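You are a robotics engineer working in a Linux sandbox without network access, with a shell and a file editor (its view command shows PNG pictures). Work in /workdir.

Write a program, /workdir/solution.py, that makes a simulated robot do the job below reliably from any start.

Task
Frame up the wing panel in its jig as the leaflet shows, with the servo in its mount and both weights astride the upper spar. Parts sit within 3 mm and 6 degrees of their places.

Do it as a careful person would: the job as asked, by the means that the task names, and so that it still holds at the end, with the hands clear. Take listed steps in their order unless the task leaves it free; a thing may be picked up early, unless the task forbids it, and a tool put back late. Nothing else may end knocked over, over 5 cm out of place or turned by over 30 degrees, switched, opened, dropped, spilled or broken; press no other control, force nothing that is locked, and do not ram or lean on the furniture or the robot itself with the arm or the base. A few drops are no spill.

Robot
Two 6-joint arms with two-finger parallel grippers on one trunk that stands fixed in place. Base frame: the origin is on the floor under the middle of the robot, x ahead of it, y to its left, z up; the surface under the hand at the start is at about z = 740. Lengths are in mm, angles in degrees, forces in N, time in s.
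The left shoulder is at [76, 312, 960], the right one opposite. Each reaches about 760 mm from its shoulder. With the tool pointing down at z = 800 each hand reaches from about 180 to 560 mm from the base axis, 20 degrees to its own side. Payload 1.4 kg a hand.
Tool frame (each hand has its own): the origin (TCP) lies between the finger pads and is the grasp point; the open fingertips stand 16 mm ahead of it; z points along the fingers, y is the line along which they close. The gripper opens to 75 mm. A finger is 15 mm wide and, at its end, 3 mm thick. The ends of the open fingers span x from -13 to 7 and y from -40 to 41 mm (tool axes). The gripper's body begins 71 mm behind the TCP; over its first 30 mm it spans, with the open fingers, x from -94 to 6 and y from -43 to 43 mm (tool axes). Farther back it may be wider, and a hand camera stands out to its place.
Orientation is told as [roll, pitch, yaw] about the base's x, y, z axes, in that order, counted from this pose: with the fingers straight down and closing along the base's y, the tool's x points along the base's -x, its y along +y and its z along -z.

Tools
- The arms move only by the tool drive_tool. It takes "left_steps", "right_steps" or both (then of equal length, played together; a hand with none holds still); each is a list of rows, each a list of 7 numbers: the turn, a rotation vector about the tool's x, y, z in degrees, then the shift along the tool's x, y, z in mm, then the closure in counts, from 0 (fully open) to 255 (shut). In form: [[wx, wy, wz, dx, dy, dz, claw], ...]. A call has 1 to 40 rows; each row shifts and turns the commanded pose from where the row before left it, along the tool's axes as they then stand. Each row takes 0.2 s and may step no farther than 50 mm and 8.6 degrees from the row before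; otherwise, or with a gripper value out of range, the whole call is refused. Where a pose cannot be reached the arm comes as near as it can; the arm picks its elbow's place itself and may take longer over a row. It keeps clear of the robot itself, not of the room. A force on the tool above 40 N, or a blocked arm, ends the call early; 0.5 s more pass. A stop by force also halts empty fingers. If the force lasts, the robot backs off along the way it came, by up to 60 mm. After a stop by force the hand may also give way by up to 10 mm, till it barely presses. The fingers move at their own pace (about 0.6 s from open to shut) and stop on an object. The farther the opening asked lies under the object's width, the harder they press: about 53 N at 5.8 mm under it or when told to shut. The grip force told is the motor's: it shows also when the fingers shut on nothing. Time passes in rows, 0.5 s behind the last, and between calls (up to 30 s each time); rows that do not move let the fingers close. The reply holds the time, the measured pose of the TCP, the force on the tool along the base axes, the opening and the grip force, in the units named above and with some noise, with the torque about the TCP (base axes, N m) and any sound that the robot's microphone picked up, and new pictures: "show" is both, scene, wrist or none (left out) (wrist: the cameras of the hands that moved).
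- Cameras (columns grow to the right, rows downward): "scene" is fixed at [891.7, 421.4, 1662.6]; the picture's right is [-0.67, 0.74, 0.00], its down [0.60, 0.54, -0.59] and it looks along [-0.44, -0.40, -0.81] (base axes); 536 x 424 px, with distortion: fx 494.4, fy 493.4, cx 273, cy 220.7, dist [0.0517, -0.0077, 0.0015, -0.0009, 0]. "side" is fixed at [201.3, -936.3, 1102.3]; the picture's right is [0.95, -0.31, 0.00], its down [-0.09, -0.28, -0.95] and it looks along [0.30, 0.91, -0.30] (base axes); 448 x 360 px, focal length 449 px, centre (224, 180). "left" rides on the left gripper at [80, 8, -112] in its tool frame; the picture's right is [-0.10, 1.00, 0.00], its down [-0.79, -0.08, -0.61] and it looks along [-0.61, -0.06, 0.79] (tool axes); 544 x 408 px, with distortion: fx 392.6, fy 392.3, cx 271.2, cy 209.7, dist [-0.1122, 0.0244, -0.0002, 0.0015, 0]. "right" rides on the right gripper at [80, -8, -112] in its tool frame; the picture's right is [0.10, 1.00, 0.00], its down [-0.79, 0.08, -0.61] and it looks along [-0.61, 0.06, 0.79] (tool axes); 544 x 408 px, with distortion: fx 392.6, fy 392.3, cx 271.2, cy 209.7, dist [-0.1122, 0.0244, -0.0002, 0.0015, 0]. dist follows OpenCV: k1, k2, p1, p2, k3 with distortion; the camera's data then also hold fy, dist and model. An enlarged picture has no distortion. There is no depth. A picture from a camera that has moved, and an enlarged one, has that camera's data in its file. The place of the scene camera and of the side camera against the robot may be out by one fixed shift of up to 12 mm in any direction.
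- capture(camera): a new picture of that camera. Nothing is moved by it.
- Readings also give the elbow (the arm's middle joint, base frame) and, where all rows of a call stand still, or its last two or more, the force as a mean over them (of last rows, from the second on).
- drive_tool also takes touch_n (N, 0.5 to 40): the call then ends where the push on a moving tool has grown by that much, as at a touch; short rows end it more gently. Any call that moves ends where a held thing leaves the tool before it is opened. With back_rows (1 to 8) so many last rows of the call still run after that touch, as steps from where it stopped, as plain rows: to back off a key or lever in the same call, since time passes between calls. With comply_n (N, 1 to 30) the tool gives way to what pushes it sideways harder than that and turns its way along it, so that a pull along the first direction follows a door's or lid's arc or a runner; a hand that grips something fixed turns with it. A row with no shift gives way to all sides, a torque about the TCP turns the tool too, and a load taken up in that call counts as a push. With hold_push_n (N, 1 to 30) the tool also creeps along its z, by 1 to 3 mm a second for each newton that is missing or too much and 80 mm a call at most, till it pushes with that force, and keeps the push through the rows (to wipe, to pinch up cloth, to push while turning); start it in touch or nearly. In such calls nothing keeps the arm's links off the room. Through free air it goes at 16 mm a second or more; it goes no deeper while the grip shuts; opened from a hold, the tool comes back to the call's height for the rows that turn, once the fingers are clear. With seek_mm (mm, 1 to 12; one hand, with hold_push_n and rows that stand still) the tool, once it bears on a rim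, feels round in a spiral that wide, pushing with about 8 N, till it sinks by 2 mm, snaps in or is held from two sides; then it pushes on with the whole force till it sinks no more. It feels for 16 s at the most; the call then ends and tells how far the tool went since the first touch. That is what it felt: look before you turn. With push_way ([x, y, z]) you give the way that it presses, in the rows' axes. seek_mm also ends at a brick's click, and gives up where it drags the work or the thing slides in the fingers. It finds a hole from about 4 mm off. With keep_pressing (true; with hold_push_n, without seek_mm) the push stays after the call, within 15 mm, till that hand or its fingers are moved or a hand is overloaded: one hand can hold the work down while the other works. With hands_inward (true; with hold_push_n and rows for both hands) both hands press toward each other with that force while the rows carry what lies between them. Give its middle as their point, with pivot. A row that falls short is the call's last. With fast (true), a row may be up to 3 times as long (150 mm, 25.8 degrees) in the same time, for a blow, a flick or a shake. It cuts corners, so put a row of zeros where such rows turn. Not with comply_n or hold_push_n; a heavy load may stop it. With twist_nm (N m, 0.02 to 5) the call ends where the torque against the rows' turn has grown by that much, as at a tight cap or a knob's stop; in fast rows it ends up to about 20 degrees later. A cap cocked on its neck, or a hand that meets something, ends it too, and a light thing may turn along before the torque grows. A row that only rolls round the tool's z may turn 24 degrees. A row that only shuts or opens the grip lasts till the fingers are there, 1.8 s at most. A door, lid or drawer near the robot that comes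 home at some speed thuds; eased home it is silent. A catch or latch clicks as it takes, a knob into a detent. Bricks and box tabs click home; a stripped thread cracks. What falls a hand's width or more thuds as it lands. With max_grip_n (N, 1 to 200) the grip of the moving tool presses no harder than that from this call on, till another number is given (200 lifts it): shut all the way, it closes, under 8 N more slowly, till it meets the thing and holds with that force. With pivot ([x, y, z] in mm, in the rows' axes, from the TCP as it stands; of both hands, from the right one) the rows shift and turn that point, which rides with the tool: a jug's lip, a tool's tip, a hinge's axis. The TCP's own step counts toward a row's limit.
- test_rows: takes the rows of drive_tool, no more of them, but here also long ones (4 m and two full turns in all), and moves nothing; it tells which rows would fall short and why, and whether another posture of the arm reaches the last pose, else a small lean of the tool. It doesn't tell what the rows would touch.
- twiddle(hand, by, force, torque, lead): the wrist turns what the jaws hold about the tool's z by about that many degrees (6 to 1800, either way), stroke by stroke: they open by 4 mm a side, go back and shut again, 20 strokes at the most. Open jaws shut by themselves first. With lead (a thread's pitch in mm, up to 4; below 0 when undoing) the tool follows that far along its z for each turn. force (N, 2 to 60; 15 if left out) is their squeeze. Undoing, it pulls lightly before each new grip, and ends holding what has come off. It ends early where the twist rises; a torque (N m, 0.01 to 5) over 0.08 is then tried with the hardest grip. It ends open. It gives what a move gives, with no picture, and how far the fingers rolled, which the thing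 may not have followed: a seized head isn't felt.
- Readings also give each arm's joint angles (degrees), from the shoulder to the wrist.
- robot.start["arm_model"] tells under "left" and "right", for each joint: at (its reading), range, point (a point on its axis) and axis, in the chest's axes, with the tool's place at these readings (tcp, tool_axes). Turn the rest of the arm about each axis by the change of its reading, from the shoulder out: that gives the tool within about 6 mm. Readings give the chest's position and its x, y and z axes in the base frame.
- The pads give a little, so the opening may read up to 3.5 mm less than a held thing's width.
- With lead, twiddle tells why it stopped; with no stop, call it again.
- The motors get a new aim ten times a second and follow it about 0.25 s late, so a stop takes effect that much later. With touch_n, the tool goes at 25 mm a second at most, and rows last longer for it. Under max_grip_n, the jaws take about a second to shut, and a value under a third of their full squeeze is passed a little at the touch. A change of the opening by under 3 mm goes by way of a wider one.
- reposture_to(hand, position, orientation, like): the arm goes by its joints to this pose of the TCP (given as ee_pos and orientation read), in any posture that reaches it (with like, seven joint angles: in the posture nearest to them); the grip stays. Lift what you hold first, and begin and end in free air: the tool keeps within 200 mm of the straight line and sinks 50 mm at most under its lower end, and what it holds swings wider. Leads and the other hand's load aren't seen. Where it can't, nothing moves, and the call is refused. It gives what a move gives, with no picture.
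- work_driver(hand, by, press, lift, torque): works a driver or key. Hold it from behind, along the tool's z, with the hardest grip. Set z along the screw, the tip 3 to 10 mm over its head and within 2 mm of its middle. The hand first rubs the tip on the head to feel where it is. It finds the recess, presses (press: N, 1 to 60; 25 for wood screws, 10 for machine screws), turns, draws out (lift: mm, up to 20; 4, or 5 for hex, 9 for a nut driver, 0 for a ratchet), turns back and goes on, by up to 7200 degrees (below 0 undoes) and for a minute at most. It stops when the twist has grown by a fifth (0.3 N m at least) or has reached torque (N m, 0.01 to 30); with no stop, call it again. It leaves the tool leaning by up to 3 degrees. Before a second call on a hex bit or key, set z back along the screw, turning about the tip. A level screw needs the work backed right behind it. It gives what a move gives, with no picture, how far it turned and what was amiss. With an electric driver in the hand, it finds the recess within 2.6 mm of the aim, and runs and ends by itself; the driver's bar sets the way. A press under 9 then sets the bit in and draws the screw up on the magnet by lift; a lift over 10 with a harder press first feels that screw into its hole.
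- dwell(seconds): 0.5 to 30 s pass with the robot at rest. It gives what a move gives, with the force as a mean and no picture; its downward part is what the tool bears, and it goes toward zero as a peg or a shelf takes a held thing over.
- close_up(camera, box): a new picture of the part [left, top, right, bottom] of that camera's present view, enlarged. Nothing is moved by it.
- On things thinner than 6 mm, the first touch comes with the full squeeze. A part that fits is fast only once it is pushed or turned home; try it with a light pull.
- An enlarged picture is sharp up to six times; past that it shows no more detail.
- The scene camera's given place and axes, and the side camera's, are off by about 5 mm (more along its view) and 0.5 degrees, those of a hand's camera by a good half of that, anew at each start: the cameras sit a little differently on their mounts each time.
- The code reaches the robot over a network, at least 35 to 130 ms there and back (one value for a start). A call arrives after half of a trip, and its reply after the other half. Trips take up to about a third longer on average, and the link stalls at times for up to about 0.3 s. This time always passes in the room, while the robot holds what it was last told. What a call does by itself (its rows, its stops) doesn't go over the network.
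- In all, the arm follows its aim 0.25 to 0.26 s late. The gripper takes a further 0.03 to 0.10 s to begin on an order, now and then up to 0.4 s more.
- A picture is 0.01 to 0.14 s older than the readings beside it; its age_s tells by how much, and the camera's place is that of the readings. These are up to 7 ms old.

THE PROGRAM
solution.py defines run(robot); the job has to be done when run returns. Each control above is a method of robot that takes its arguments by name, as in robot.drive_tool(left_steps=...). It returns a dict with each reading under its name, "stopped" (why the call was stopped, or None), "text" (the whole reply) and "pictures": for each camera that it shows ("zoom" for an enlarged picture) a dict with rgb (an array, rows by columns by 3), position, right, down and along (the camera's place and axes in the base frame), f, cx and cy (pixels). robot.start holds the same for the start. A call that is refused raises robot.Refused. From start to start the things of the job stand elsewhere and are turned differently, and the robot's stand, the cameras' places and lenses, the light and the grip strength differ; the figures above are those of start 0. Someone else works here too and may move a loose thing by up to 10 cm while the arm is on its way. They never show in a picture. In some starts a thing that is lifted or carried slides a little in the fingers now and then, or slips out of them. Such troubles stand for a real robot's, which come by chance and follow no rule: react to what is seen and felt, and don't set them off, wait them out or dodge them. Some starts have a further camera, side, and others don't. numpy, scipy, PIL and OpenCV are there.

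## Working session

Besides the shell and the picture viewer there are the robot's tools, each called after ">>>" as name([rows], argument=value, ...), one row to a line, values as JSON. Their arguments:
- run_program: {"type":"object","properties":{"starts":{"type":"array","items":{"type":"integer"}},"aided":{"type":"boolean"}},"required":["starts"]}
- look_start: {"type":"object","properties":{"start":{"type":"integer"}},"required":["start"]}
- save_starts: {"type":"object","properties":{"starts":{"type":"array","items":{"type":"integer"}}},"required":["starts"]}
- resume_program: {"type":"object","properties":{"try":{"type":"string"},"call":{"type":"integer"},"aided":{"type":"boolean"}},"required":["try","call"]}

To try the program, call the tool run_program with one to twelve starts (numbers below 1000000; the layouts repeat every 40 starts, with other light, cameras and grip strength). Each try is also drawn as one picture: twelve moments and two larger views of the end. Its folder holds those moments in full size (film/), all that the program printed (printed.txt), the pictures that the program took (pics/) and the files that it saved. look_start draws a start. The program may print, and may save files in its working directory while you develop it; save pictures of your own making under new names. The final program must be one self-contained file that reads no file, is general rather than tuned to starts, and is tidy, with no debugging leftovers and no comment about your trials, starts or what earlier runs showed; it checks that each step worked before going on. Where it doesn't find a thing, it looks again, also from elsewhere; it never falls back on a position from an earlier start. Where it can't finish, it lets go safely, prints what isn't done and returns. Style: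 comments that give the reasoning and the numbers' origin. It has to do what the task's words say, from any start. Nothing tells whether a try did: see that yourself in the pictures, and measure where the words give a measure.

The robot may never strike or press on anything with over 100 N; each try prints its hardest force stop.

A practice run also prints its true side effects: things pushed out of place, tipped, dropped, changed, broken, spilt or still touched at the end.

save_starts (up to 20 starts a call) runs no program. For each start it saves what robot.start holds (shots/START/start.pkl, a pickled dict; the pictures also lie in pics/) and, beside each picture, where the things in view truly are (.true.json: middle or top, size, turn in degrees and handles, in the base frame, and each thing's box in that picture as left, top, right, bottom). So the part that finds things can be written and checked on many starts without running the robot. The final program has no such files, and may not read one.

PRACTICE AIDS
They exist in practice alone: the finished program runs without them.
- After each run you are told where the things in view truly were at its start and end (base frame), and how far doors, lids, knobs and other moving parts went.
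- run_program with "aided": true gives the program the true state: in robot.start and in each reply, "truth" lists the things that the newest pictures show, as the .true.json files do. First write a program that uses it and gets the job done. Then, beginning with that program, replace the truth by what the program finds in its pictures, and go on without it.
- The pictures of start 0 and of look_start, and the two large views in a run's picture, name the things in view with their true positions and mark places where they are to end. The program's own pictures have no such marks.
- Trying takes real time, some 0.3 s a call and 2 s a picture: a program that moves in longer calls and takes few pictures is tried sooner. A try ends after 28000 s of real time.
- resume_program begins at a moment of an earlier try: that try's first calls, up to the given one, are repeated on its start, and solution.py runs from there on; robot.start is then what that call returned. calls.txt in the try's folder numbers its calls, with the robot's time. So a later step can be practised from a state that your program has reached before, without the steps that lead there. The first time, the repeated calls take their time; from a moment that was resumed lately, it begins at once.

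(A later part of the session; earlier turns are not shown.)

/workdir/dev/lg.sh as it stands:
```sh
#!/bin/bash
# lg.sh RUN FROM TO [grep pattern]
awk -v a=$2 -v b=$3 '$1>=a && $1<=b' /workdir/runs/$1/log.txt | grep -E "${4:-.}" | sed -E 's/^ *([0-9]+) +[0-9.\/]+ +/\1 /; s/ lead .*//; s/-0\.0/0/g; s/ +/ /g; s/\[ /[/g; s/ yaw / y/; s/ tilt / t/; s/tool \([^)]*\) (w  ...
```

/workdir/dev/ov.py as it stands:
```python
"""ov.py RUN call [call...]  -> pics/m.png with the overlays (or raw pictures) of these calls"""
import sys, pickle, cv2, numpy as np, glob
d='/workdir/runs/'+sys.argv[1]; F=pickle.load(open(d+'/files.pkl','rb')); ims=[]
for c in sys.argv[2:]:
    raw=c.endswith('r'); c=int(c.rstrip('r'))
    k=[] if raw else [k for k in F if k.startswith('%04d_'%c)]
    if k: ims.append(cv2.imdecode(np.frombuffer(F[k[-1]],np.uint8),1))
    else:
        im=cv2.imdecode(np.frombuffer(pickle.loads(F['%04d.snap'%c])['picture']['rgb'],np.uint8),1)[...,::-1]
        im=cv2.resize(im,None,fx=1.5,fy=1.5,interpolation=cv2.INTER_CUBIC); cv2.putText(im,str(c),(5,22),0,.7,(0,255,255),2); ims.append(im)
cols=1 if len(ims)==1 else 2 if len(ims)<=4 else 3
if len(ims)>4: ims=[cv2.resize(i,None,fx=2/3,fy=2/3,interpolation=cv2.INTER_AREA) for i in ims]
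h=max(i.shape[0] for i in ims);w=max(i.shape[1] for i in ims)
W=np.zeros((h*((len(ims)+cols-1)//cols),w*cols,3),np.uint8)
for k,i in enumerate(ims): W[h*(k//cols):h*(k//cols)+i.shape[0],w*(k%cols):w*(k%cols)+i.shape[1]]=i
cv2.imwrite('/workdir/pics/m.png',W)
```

```bash
cd /workdir && python3 dev/ov.py 027_start90 60r 61 64r 46r; for s in 80 81 82 91 92 93 94 95 97 98; do dev/lg.sh 027_start$s 30 75 'PLAN brown|load own' | awk '/PLAN brown/{n++; if(n==1) print $0} n==1 && /load own/{l=$0} END{print l}' | cut -c1-150; done
```

```text
41 PLAN brown rib left tip [-28. 0. 20.] from (1.4 257.0 21.1|0.0 -15.0 0.0) to (-33.6 152.0 35.1|0.0 -15.0 0.0) cost 7.6 final T open 20 9
56 load own T 0.88 50 (-0.9 151.7 1.7|0.2 0.0 -0.2) slid [0. -0.2 -0.3] TRUE [-1. 152. 16.] y-90.0 t1 off [-0.1 0.3 0.5]
46 PLAN brown rib left tip [-28. 0. 20.] from (1.4 257.0 21.1|0.0 -15.0 0.0) to (-33.6 152.0 35.1|0.0 -15.0 0.0) cost 7.7 final T open 20 9
61 load own T 0.75 39 (0.2 152.0 1.1|0.4 0.0 0.3) slid [-0.3 0.1 -0.1] TRUE [0. 152. 16.] y-90.0 t0 off [-0.2 0.1 1.1]
45 PLAN brown rib left tip [-28. 0. 20.] from (1.4 257.0 21.1|0.0 -15.0 0.0) to (-33.6 152.0 35.1|0.0 -15.0 0.0) cost 7.9 final T open 20 9
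64 load own T 0.65 37 (-1.1 151.4 0.4|-0.1 0.4 -0.2) slid [-0.3 0.1 -0.3] TRUE [-1. 152. 15.] y-90.0 t0 off [0. 0.5 0.8]
40 PLAN brown rib left tip [-28. 0. 20.] from (1.4 257.0 21.1|0.0 -15.0 0.0) to (-33.6 152.0 35.1|0.0 -15.0 0.0) cost 7.7 final T open 20 9
57 load own T 0.55 28 (-0.1 151.5 1.3|0.1 0.3 -0.2) slid [-0.2 -0.3 -0.3] TRUE [0. 152. 15.] y-90.0 t0 off [0.1 0.6 -0.1]
42 PLAN brown rib left tip [-28. 0. 20.] from (1.4 257.0 21.1|0.0 -15.0 0.0) to (-33.6 152.0 35.1|0.0 -15.0 0.0) cost 7.9 final T open 20 9
56 load own T 0.64 36 (0 151.7 -0.4|0.3 0 0.0) slid [-0.1 -0. -0.1] TRUE [0. 152. 14.] y-90.0 t0 off [0. 0.3 0.6]
43 PLAN brown rib left tip [-28. 0. 20.] from (1.4 257.0 21.1|0.0 -15.0 0.0) to (-33.6 152.0 35.1|0.0 -15.0 0.0) cost 7.6 final T open 20 9
58 load own T 0.70 35 (0.5 151.7 0.0|0.1 -0.1 0.0) slid [-0.1 0.1 -0.2] TRUE [1. 152. 15.] y-90.0 t0 off [0.6 0.3 1.2]
43 PLAN brown rib left tip [-28. 0. 20.] from (1.4 257.0 21.1|0.0 -15.0 0.0) to (-33.6 152.0 35.1|0.0 -15.0 0.0) cost 7.9 final T open 20 9
57 load own T 0.63 34 (-0.1 151.2 2.1|-0.1 -0.2 -0.1) slid [-0.1 0. -0.7] TRUE [0. 152. 16.] y-90.0 t0 off [0.1 0.8 0.1]
43 PLAN brown rib left tip [-28. 0. 20.] from (1.4 257.0 21.1|0.0 -15.0 0.0) to (-33.6 152.0 35.1|0.0 -15.0 0.0) cost 8.3 final T open 20 9
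57 load own T 0.72 36 (-0.4 151.6 -0.5|0.1 -0.1 -0.2) slid [-0.2 -0.1 -0.4] TRUE [0. 152. 14.] y-90.0 t0 off [0.4 0.4 0.7]
40 PLAN brown rib left tip [-28. 0. 20.] from (1.4 257.0 21.1|0.0 -15.0 0.0) to (-33.6 152.0 35.1|0.0 -15.0 0.0) cost 8.3 final T open 20 9
54 load own T 0.65 36 (0.8 151.6 0.3|0.5 -0.2 0) slid [-0.2 -0. -0.4] TRUE [1. 151. 15.] y-90.0 t1 off [0.3 -0.4 0.9]
43 PLAN brown rib left tip [-28. 0. 20.] from (1.4 257.0 21.1|0.0 -15.0 0.0) to (-33.6 152.0 35.1|0.0 -15.0 0.0) cost 7.5 final T open 20 9
58 load own T 0.57 30 (0.5 151.2 1.8|-0.3 -0.1 -0.1) slid [-0.1 -0.1 -0.6] TRUE [1. 152. 16.] y-90.0 t0 off [0.5 0.7 0.4]
```

View /workdir/pics/m.png

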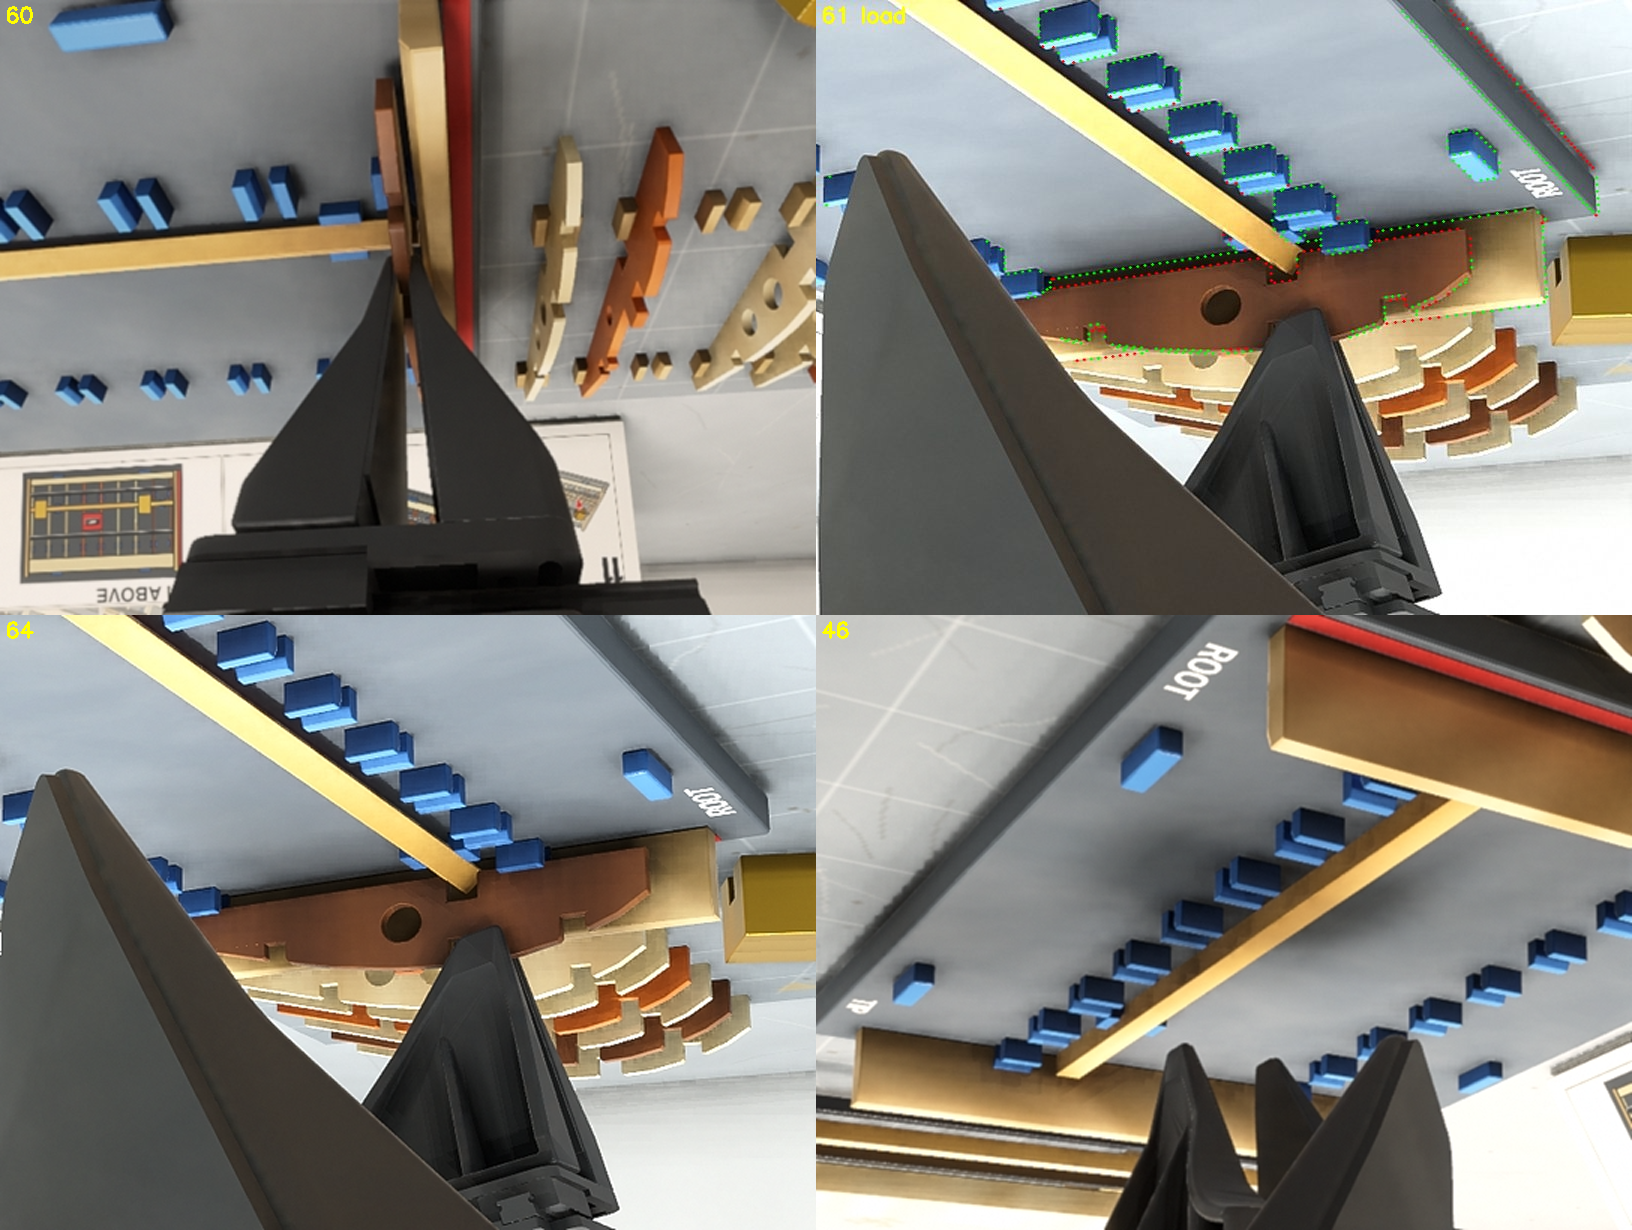

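```bash
cd /workdir; wc -l src/*.py; cat src/00_head.py src/10_geometry.py src/20_vision.py
```

```text
     8 src/00_head.py
    94 src/10_geometry.py
   430 src/20_vision.py
   113 src/30_models.py
   120 src/35_kinds.py
   139 src/40_chain.py
   215 src/50_arm.py
   328 src/60_cell.py
   297 src/65_finding.py
   194 src/70_planning.py
   151 src/80_handling.py
   174 src/90_job.py
  2263 total
"""Frames up a model wing panel in its jig, in the order of the leaflet."""
from itertools import product

import cv2
import numpy as np
from scipy.spatial.transform import Rotation


# ======================================================================================
# Poses.  A pose is a 4x4 matrix in mm; a twist is (turn vector in rad, shift in mm).
# ======================================================================================

DEG = np.pi / 180
UP = np.array([0., 0., 1.])
TOOL_DOWN = np.diag([-1., 1., -1.])      # the tool's axes at orientation [0, 0, 0]


def pose(R=None, p=(0, 0, 0)):
    T = np.eye(4)
    if R is not None:
        T[:3, :3] = R
    T[:3, 3] = p
    return T


def at(x=0., y=0., z=0., roll=0., pitch=0., yaw=0.):
    return pose(Rotation.from_euler('xyz', [roll, pitch, yaw], degrees=True).as_matrix(), (x, y, z))


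def inv(T):
    return pose(T[:3, :3].T, -T[:3, :3].T @ T[:3, 3])


def apply(T, points):
    return np.asarray(points, float) @ T[:3, :3].T + T[:3, 3]


def turn(vector):
    return cv2.Rodrigues(np.asarray(vector, float))[0]


def turn_vector(R):
    return Rotation.from_matrix(R).as_rotvec()


def from_twist(t):
    return pose(turn(t[:3]), t[3:])


def to_twist(T):
    return np.r_[turn_vector(T[:3, :3]), T[:3, 3]]


def cross_matrix(v):
    return np.array([[0, -v[2], v[1]], [v[2], 0, -v[0]], [-v[1], v[0], 0]])


def adjoint(T):
    """Carries a twist from the frame T into the frame that T is given in."""
    A = np.zeros((6, 6))
    A[:3, :3] = A[3:, 3:] = T[:3, :3]
    A[3:, :3] = cross_matrix(T[:3, 3]) @ T[:3, :3]
    return A


def spread(degrees, mm):
    """Covariance of a twist from its standard deviations (one number, or one per axis)."""
    return np.diag(np.r_[np.ones(3) * degrees * DEG, np.ones(3) * mm] ** 2)


def carried(T, cov):
    A = adjoint(T)
    return A @ cov @ A.T


def shifted(T, by):
    return pose(T[:3, :3], T[:3, 3] + by)


def swung(T, point, vector):
    """The pose turned about a point by a turn vector."""
    return at(*point) @ pose(turn(vector)) @ at(*-point) @ T


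def heading(T):
    return np.degrees(np.arctan2(T[1, 0], T[0, 0]))


def tilt(T):
    return np.degrees(np.arccos(np.clip(T[2, 2], -1, 1)))


def long_axis(points):
    """The level direction in which points spread most."""
    return np.r_[np.linalg.svd(points[:, :2] - points[:, :2].mean(0), full_matrices=False)[2][0], 0]


def gap(A, B):
    """Distance (mm) and angle (degrees) between two poses."""
    t = to_twist(inv(A) @ B)
    return np.linalg.norm(t[3:]), np.degrees(np.linalg.norm(t[:3]))

# ======================================================================================
# Seeing.  Every thing is a polyhedron.  It is drawn at its expected pose, the picture is
# searched across each drawn edge for a step of the expected colours, and the pose is
# moved until drawn and found edges agree.
# ======================================================================================

# Per paint: warmth = log(red / blue) and log brightness of a face turned upward.  Only
# their differences across an edge are used, so exposure and colour cast drop out.
PAINTS = dict(unknown=(0., 0.), plate=(-.15, -.45), mat=(-.05, -.1), blue=(-.9, -.45), spruce=(.6, .2),
              balsa=(.4, .35), brown=(.85, -.4), orange=(1.4, -.2), red=(1.2, -.45), brass=(1.2, .1),
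              black=(0., -1.3), white=(0., .35), robot=(0., -1.4))
PAINT = {name: i for i, name in enumerate(PAINTS)}
PAINT_LOOK = np.array(list(PAINTS.values()))


class Solid:
    """Corners, faces (corner lists, anticlockwise from outside) and a paint for each face."""

    rounding = 0.                          # mm by which rounded edges draw its outline in
    gloss = 0.                             # what an edge of unexpected colours counts for: faces may mirror the lamps

    def __init__(self, corners, faces, paints):
        self.corners, self.faces, self.paints = np.array(corners, float), faces, np.array(paints)
        normals, edges, waiting = [], [], {}
        for i, face in enumerate(faces):
            p = self.corners[face]
            n = np.cross(p - p[0], np.roll(p, -1, 0) - p[0]).sum(0)
            normals.append(n / max(np.linalg.norm(n), 1e-9))
            for a, b in zip(face, face[1:] + face[:1]):
                if (b, a) in waiting:
                    edges.append((a, b, i, waiting.pop((b, a))))
                else:
                    waiting[a, b] = i
        self.normals, self.edges = np.array(normals), np.array(edges)
        self.anchors = self.corners[[face[0] for face in faces]]
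        longest = max(map(len, faces))
        self.padded = np.array([face + face[:1] * (longest - len(face)) for face in faces])

    def edge_points(self, spacing):
        return np.vstack([np.linspace(a, b, int(np.linalg.norm(b - a) / spacing) + 2)
                          for a, b in self.corners[self.edges[:, :2]]])


def prism(outline, axis, low, high, paint):
    """An outline in the two other axes (in x, y, z order), drawn out along the given axis."""
    outline = np.array(outline, float)
    x, y = outline.T
    if (x @ np.roll(y, -1) > y @ np.roll(x, -1)) == (axis == 1):
        outline = outline[::-1]
    n = len(outline)
    corners = np.vstack([np.insert(outline, axis, end, 1) for end in (low, high)])
    faces = [list(range(n))[::-1], list(range(n, 2 * n))]
    faces += [[i, (i + 1) % n, (i + 1) % n + n, i + n] for i in range(n)]
    return Solid(corners, faces, [PAINT[paint]] * len(faces))


def loft(rings, paint):
    """A solid through a row of outlines that have the same number of corners."""
    n, corners = len(rings[0]), np.vstack(rings)
    faces = [list(range(n))[::-1], list(range(len(corners) - n, len(corners)))]
    faces += [[k + i, k + (i + 1) % n, k + (i + 1) % n + n, k + i + n]
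              for k in range(0, len(corners) - n, n) for i in range(n)]
    solid = Solid(corners, faces, [PAINT[paint]] * len(faces))
    outward = solid.normals[0] @ (corners[0] - corners.mean(0)) > 0
    return solid if outward else Solid(corners, [face[::-1] for face in faces], solid.paints)


def box(x, y, z, paint):
    return prism([(x[0], y[0]), (x[1], y[0]), (x[1], y[1]), (x[0], y[1])], 2, *z, paint)


def union(solids):
    corners, faces, paints = [], [], []
    for s in solids:
        faces += [[i + len(corners) for i in face] for face in s.faces]
        corners += list(s.corners)
        paints += list(s.paints)
    return Solid(corners, faces, paints)


def moved(solid, T):
    return Solid(apply(T, solid.corners), solid.faces, solid.paints)


class View:
    """An enlarged picture (those have no distortion) with its camera's data."""

    def __init__(self, picture):
        self.rgb = picture['rgb'].astype(np.float32)
        self.f, self.centre = picture['f'], np.array([picture['cx'], picture['cy']])
        self.height, self.width = self.rgb.shape[:2]
        axes = np.array([picture['right'], picture['down'], picture['along']]).T
        self.told = pose(Rotation.from_matrix(axes).as_matrix(), picture['position'])
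        self.smooth = cv2.GaussianBlur(self.rgb, (0, 0), .7)

    def resized(self, size, scale, middle):
        """A blank square view that is scaled about a pixel of this one."""
        cx, cy = (self.centre - middle) * scale + size // 2
        return View(dict(rgb=np.zeros((size, size, 3)), f=self.f * scale, cx=cx, cy=cy, position=self.told[:3, 3],
                         right=self.told[:3, 0], down=self.told[:3, 1], along=self.told[:3, 2]))

    def project(self, points):
        """Pixels of points in the camera's frame."""
        return points[..., :2] / np.maximum(points[..., 2:], 1e-3) * self.f + self.centre

    def rays(self, pixels):
        flat = (np.asarray(pixels, float) - self.centre) / self.f
        return np.concatenate([flat, np.ones_like(flat[..., :1])], -1)

    def hues(self):
        """log(red / green), log(blue / green) and brightness, with the grey surroundings made neutral."""
        rgb = self.smooth + 12
        hues = np.log(rgb[..., ::2] / rgb[..., 1:2])
        some, grey = hues[::4, ::4][rgb[::4, ::4, 1] > 70], np.zeros(2)
        for _ in range(4):
            weight = np.exp(-((some - grey) ** 2).sum(1) / .03)
            grey = weight @ some / (weight.sum() + 1e-9)
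        return hues[..., 0] - grey[0], hues[..., 1] - grey[1], self.smooth.mean(2)

    def colours(self, pixels):
        pixels = pixels.astype(np.float32)
        return cv2.remap(self.smooth, pixels[..., 0], pixels[..., 1], cv2.INTER_CUBIC,
                         borderMode=cv2.BORDER_REPLICATE)


def warmth_and_light(rgb):
    rgb = np.maximum(rgb, 0) + 12          # the offset keeps the grain of dark pixels out
    return np.stack([np.log(rgb[..., 0] / rgb[..., 2]), np.log(rgb.mean(-1))], -1)


def clip_near(p, near=15.):
    """The part of a polygon that lies in front of the camera."""
    kept = []
    for a, b in zip(p, np.roll(p, -1, 0)):
        if a[2] >= near:
            kept.append(a)
        if (a[2] >= near) != (b[2] >= near):
            kept.append(a + (b - a) * (near - a[2]) / (b[2] - a[2]))
    return np.array(kept)


class Drawing:
    """Depth-buffer drawing of (solid, pose in the camera's frame) pairs, over a backdrop if one is given."""

    def __init__(self, view, things, up, backdrop=None):
        shape, self.view, self.up = (view.height, view.width), view, up
        if backdrop is None:
            self.nearness, self.face = np.zeros(shape, np.float32), np.zeros(shape, np.int32)     # nearness: 1 / depth
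            looks, paints = [np.zeros((1, 2))], [[PAINT['unknown']]]
        else:
            self.nearness, self.face = backdrop.nearness.copy(), backdrop.face.copy()
            looks, paints = [backdrop.looks], [backdrop.paints]
        columns = ((np.arange(view.width) - view.centre[0]) / view.f).astype(np.float32)
        rows = ((np.arange(view.height) - view.centre[1]) / view.f).astype(np.float32)[:, None]
        first = self.first = len(looks[0])      # faces from this number on are not the backdrop's
        for solid, T in things:
            corners, normals = apply(T, solid.corners), solid.normals @ T[:3, :3].T
            offsets = (apply(T, solid.anchors) * normals).sum(1)
            pixels = view.project(corners)
            spans = pixels[solid.padded]
            in_view = (spans.max(1) > 0).all(1) & (spans.min(1) < shape[::-1]).all(1)
            for i in np.flatnonzero((offsets < -1e-3) & in_view):
                face = solid.faces[i]
                outline = pixels[face]
                if corners[face, 2].min() < 15:
                    cut = clip_near(corners[face])
                    if len(cut) < 3:
                        continue
                    outline = view.project(cut)
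                x0, y0 = np.maximum(outline.min(0), 0).astype(int)
                x1, y1 = np.minimum(outline.max(0) + 2, shape[::-1]).astype(int)
                if x1 <= x0 or y1 <= y0:
                    continue
                inside = np.zeros((y1 - y0, x1 - x0), np.uint8)
                cv2.fillPoly(inside, [np.round((outline - (x0, y0)) * 8).astype(np.int32)], 1, shift=3)
                a, b, c = normals[i] / offsets[i]
                nearness = np.minimum(a * columns[x0:x1] + (b * rows[y0:y1] + c),
                                      1 / max(corners[face, 2].min(), 15))
                front = (inside > 0) & (nearness > self.nearness[y0:y1, x0:x1])
                self.nearness[y0:y1, x0:x1][front] = nearness[front]
                self.face[y0:y1, x0:x1][front] = first + i
            look = PAINT_LOOK[solid.paints].copy()
            look[:, 1] -= .55 * (1 - np.maximum(normals @ up, 0))     # upright faces get less light
            looks.append(look)
            paints.append(solid.paints)
            first += len(look)
        self.looks, self.paints = np.concatenate(looks), np.concatenate(paints)
        self.paint = self.paints[self.face]


class Edges:
    """Points on a solid's visible edges, each with the colour steps found across it."""

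    CANDIDATES = 3

    def __init__(self, view, drawing, solid, T, reach=0, spacing=5, margin=5):
        self.view, self.T = view, T
        self.sample(view, drawing, solid, T, spacing, margin)
        if reach and len(self.points):
            self.search(view, int(np.ceil(reach)), solid.gloss)
            self.offset += (self.outward * solid.rounding * view.f / self.points[:, 2])[:, None]

    def sample(self, view, drawing, solid, T, spacing, margin):
        corners, normals = apply(T, solid.corners), solid.normals @ T[:3, :3].T
        facing = (apply(T, solid.anchors) * normals).sum(1) < 0
        e = solid.edges[facing[solid.edges[:, 2]] | facing[solid.edges[:, 3]]]
        a, b = corners[e[:, 0]], corners[e[:, 1]]
        depth = np.maximum((a[:, 2] + b[:, 2]) / 2, 60)
        length = np.minimum(np.linalg.norm(b - a, axis=1) * view.f / depth,
                            np.linalg.norm(view.project(b) - view.project(a), axis=1))
        count = np.where(length > 4, np.maximum(length // spacing, 1), 0).astype(int)
        which = np.repeat(np.arange(len(e)), count)
        share = (np.arange(len(which)) - np.repeat(np.cumsum(count) - count, count) + 1) / (count[which] + 1)
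        points = a[which] + (b - a)[which] * share[:, None]
        pixels = view.project(points)
        along = view.project(points + (b - a)[which] * 1e-3) - pixels
        along /= np.maximum(np.linalg.norm(along, axis=1, keepdims=True), 1e-12)
        across = along[:, ::-1] * (-1, 1)
        keep = (points[:, 2] > 20) & (pixels > 5).all(1) & (pixels < (view.width - 6, view.height - 6)).all(1)
        keep = np.flatnonzero(keep)
        sides = [tuple(np.round(pixels[keep] + across[keep] * s).astype(int).T[::-1]) for s in (-1.8, 0, 1.8)]
        in_front = 1 / np.maximum(drawing.nearness[sides[1]], 1e-9) > points[keep, 2] * (1 - 4 / view.f) - .5
        by_robot = grown(drawing.paint == PAINT['robot'], margin)
        step = drawing.looks[drawing.face[sides[2]]] - drawing.looks[drawing.face[sides[0]]]
        step /= (.25, .6)                  # how much each of the two varies within one paint
        good = in_front & (np.linalg.norm(step, axis=1) > .75) & ~by_robot[sides[1]]
        keep = keep[good]
        own = [(drawing.face[side] >= drawing.first) * 1. for side in sides[::2]]
        self.step, self.edge, self.outward = step[good], which[keep], (own[0] - own[1])[good]
        self.points, self.pixels, self.across = points[keep], pixels[keep], across[keep]

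    def search(self, view, reach, gloss):
        def contrast(change):
            return np.hypot(1.5 * (change[..., 0] - change[..., 2]), .7 * change.mean(2))

        offsets = np.arange(-reach - 3, reach + 4)
        line = self.pixels[:, None] + self.across[:, None] * offsets[:, None]
        sideways = self.across[:, None, ::-1] * (-1, 1)
        lines = [view.colours(line + sideways * s) for s in (-1.2, 0, 1.2)]
        rgb = sum(lines) / 3
        look = warmth_and_light(rgb) / (.25, .6)
        found = look[:, 5:-1] - look[:, 1:-5]
        match = (found * self.step[:, None]).sum(2) / (self.step ** 2).sum(1)[:, None]
        blown = np.clip((rgb.max(2) - 230) / 15, 0, 1)      # glare takes the warmth out of pale wood
        match += .5 * np.maximum((blown[:, 5:-1] - blown[:, 1:-5]) * np.clip(2 * self.step[:, 1:], -1, 1), 0)
        strength = contrast(rgb[:, 3:-1] - rgb[:, 1:-3])
        before, here, after = strength[:, :-2], strength[:, 1:-1], strength[:, 2:]
        inside = ((line[:, 3:-3] > 2) & (line[:, 3:-3] < (view.width - 3, view.height - 3))).all(2)
        expected = np.clip((match - .15) / .4, 0, 1) * np.clip(here / 14, 0, 1)
        parallel = np.clip((here - 2 * contrast(lines[2] - lines[0])[:, 3:-3] - 6) / 12, 0, 1)
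        score = ((here >= before) & (here > after) & inside) * np.maximum(expected, gloss * parallel)
        peak = offsets[3:-3] + .5 * (before - after) / np.minimum(before - 2 * here + after, -1e-6)
        best = np.argsort(-score + 1e-3 * abs(offsets[3:-3]), 1)[:, :self.CANDIDATES]
        self.score = np.take_along_axis(score, best, 1)
        self.offset = np.where(self.score > 0, np.take_along_axis(peak, best, 1), 1e3)

    def jacobian(self):
        """Pixels across each edge for a twist of the solid in its own frame."""
        p, n = self.points, self.across
        g = np.c_[n, -(n * p[:, :2]).sum(1) / p[:, 2]] * (self.view.f / p[:, 2:])
        return np.c_[np.cross(p, g), g] @ adjoint(self.T)

    def noise(self, found):
        """Covariance (pixels) of the found offsets.

        Errors along one edge go together, most of all where a corner is rounded between two faces.
        Bright faces bleed into dark ones, and the model may be a little too thick or thin: without
        these two, a thin part's width would pass for its distance.
        """
        edge, outward, darkward = self.edge[found], self.outward[found], np.sign(self.step[found, 1])
        per_mm = self.view.f / self.points[found, 2]
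        along_edge = np.hypot(.2, np.where(outward == 0, .25, .06) * per_mm)
        return (.45 ** 2 * np.eye(len(edge)) + np.outer(along_edge, along_edge) * (edge == edge[:, None])
                + .25 ** 2 * np.outer(darkward, darkward) + .08 ** 2 * np.outer(outward * per_mm, outward * per_mm))

    def weigh(self, moves, blur):
        """For expected moves across the edges: each point's weight, found offset and likelihood."""
        near = self.score * np.exp(-.5 * np.minimum(((self.offset - moves[..., None]) / blur) ** 2, 60))
        total = near.sum(-1)
        offset = (near * self.offset).sum(-1) / np.maximum(total, 1e-12)
        return total / (total + .15), offset, np.log1p(near.max(-1) / .15)


class Sighting:
    """A fitted pose, the covariance of its twist, and the share and count of edge points found."""

    def __init__(self, T, cov, share=0., count=0, information=None):
        self.T, self.cov, self.share, self.count = T, cov, share, count
        self.information = np.zeros((6, 6)) if information is None else information

    def good(self, share=.5, count=25):
        return self.share >= share and self.count >= count

    def merit(self, miss=1):
        """Edge points found, less so much for each one missed."""
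        return self.count * (1 + miss - miss / max(self.share, .05))


def track(backdrop, solid, T, cov):
    """Fits the pose (in the camera's frame) of a solid expected at T with twist covariance cov.

    The backdrop is the drawing of all else that is in view.
    """
    view, expected, stiffness, reach = backdrop.view, T, np.linalg.inv(cov), None
    result = Sighting(T, cov)
    for stage in range(3):
        drawing = Drawing(view, [(solid, T)], backdrop.up, backdrop)
        if reach is None:
            edges = Edges(view, drawing, solid, T)
            if len(edges.points) < 8:
                return result
            J = edges.jacobian()
            reach = np.clip(2.8 * np.sqrt(np.percentile(((J @ cov) * J).sum(1), 90)), 4, 45)
        edges = Edges(view, drawing, solid, T, reach)
        if len(edges.points) < 8:
            return result
        J, prior = edges.jacobian(), to_twist(inv(T) @ expected)
        # While it searches, all the points together count as 60 independent ones at most.
        worth = min(.5, 60 / len(J))
        twists = np.zeros((1, 6))
        if reach > 5:                      # a wide search has false minima: start from many poses
            draws = np.random.default_rng(0).normal(size=(int(4 * reach), 6))
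            twists = np.vstack([twists, draws @ np.linalg.cholesky(cov).T * (1.2 if stage == 0 else .1)])
        pairs = (J[:, :, None] * J[:, None]).reshape(-1, 36)
        for blur in np.geomspace(np.clip(reach / 4, 1.5, 7), .7, 9):
            weight, offset, fit = edges.weigh(twists @ J.T, blur)
            weight = weight * worth / (.6 * blur) ** 2
            information = (weight @ pairs).reshape(-1, 6, 6)
            twists = np.linalg.solve(information + stiffness,
                                     ((weight * offset) @ J + stiffness @ prior)[..., None])[..., 0]
            if len(twists) > 8:
                merit = fit.sum(1) * worth - .5 * (((twists - prior) @ stiffness) * (twists - prior)).sum(1)
                twists = twists[np.argsort(-merit)[:max(8, int(.6 * len(twists)))]]
        weight, offset, fit = edges.weigh(twists @ J.T, 1.)
        merit = fit.sum(1) * worth - .5 * (((twists - prior) @ stiffness) * (twists - prior)).sum(1)
        best = np.argmax(merit)
        found = weight[best] > .5
        trust = np.linalg.solve(edges.noise(found), J[found]).T
        information = trust @ J[found]
        twist = np.linalg.solve(information + stiffness, trust @ offset[best, found] + stiffness @ prior)
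        T, move = T @ from_twist(twist), abs(J @ twist).max()
        result = Sighting(T, np.linalg.inv(information + stiffness), found.mean(), found.sum(), information)
        result.edges, result.found = edges, found
        if move < 1.5:
            break
        reach = np.clip(move / 3, 4, 8)
    return result


def grown(mask, pixels):
    return cv2.dilate(mask.astype(np.uint8), np.ones((2 * pixels + 1, 2 * pixels + 1))) > 0


def blobs(mask, smallest):
    """The pixels (column, row) of each connected patch of a mask."""
    count, labels, stats, _ = cv2.connectedComponentsWithStats(mask.astype(np.uint8))
    return [np.argwhere(labels == i)[:, ::-1] for i in range(1, count) if stats[i, cv2.CC_STAT_AREA] >= smallest]


def edge_maps(look):
    """For each of 8 directions, how clearly the (warmth, light) picture steps that way at each pixel."""
    dx, dy = (cv2.Sobel((look / (.25, .6)).astype(np.float32), -1, *way) / 4 for way in ((1, 0), (0, 1)))
    doubled = ((dx + 1j * dy) ** 2).sum(2)      # doubling the angle drops the step's sign
    size = np.sqrt(abs(doubled))
    return np.array([np.clip(size / .6, 0, 1) * np.maximum(np.cos(np.angle(doubled) - k * np.pi / 4), 0) ** 2
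                     for k in range(8)], np.float32)


def sweep(backdrop, solid, poses, coloured):
    """Slides the solid across the picture from each of some poses that share a middle: a coarse but wide search.

    Gives (score, pose) pairs.  Edges count unless the backdrop explains them, and so do coloured pixels inside.
    """
    view, middle = backdrop.view, apply(poses[0], (solid.corners.min(0) + solid.corners.max(0)) / 2)
    half, reach, per_mm = 40, 45, 1.3      # pixels of the reduced picture: room for the solid, and for sliding it
    scale, centre, size = per_mm * middle[2] / view.f, view.project(middle), 2 * (half + reach) + 1

    def reduced(image):
        image = cv2.GaussianBlur(image.astype(np.float32), (0, 0), .4 / scale)
        return cv2.warpAffine(image, np.c_[np.eye(2) * scale, half + reach - centre * scale], (size, size),
                              borderMode=cv2.BORDER_REPLICATE)

    seen, known = edge_maps(warmth_and_light(reduced(view.rgb))), edge_maps(reduced(backdrop.looks[backdrop.face]))
    maps = [cv2.GaussianBlur(cv2.dilate(new * (1 - .7 * cv2.dilate(old, np.ones((7, 7)))), np.ones((3, 3))), (0, 0), .8)
            for new, old in zip(seen, known)]
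    windows = np.lib.stride_tricks.sliding_window_view(np.array(maps + [reduced(coloured)]), (2 * reach + 1,) * 2, (1, 2))
    small, scored = view.resized(2 * half + 1, scale, centre), []
    for T in poses:
        drawing = Drawing(small, [(solid, T)], backdrop.up)
        edges = Edges(small, drawing, solid, T, spacing=3)
        way = np.round(np.arctan2(edges.across[:, 1], edges.across[:, 0]) / np.pi * 8).astype(int) % 8
        column, row = edges.pixels.round().astype(int).T
        score = (windows[way, row, column] - .55).sum(0)
        row, column = 5 * np.array(np.nonzero(drawing.face[::5, ::5]))
        score += .5 * (windows[8, row, column] - .3).sum(0)
        best = np.array(np.unravel_index(score.argmax(), score.shape)[::-1]) - reach
        scored.append((score.max(), shifted(T, np.r_[best / per_mm, 0])))
    return scored


def match_spots(view, spots, points, T, cov):
    """Poses, best first, that lay a solid's points over spots in the picture: a coarse but wide search."""
    stiffness, blur = np.linalg.inv(cov), 7 * view.f / apply(T, points.mean(0))[2]     # 7 mm in pixels

    def pair(P, blur):
        misses = spots[:, None] - view.project(apply(P, points))
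        nearest = (misses ** 2).sum(2).argmin(1)
        misses = misses[np.arange(len(spots)), nearest]
        return nearest, misses, np.exp(-.5 * (misses ** 2).sum(1) / blur ** 2)

    draws = np.random.default_rng(0).normal(size=(1500, 6)) @ np.linalg.cholesky(cov).T
    starts = sorted((T @ from_twist(t) for t in draws), key=lambda P: -pair(P, 1.5 * blur)[2].sum())
    found = []
    for P in starts[:60]:
        for width in blur * np.geomspace(1.5, .5, 7):
            nearest, misses, weight = pair(P, width)
            p = apply(P, points[nearest])
            J = []
            for n in np.eye(2):
                g = np.c_[np.tile(n, (len(p), 1)), -(p[:, :2] @ n) / p[:, 2]] * (view.f / p[:, 2:])
                J.append(np.c_[np.cross(p, g), g] @ adjoint(P))
            J, weight, prior = np.vstack(J), np.tile(weight, 2) / width ** 2, to_twist(inv(P) @ T)
            P = P @ from_twist(np.linalg.solve((J.T * weight) @ J + stiffness,
                                               (J.T * weight) @ misses.T.ravel() + stiffness @ prior))
        found.append((pair(P, blur / 2)[2].sum() - .1 * prior @ stiffness @ prior, P))
    distinct = []
    for _, P in sorted(found, key=lambda item: -item[0]):
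        if all(gap(P, other)[0] > 15 for other in distinct):
            distinct.append(P)
    return distinct[:3]
```

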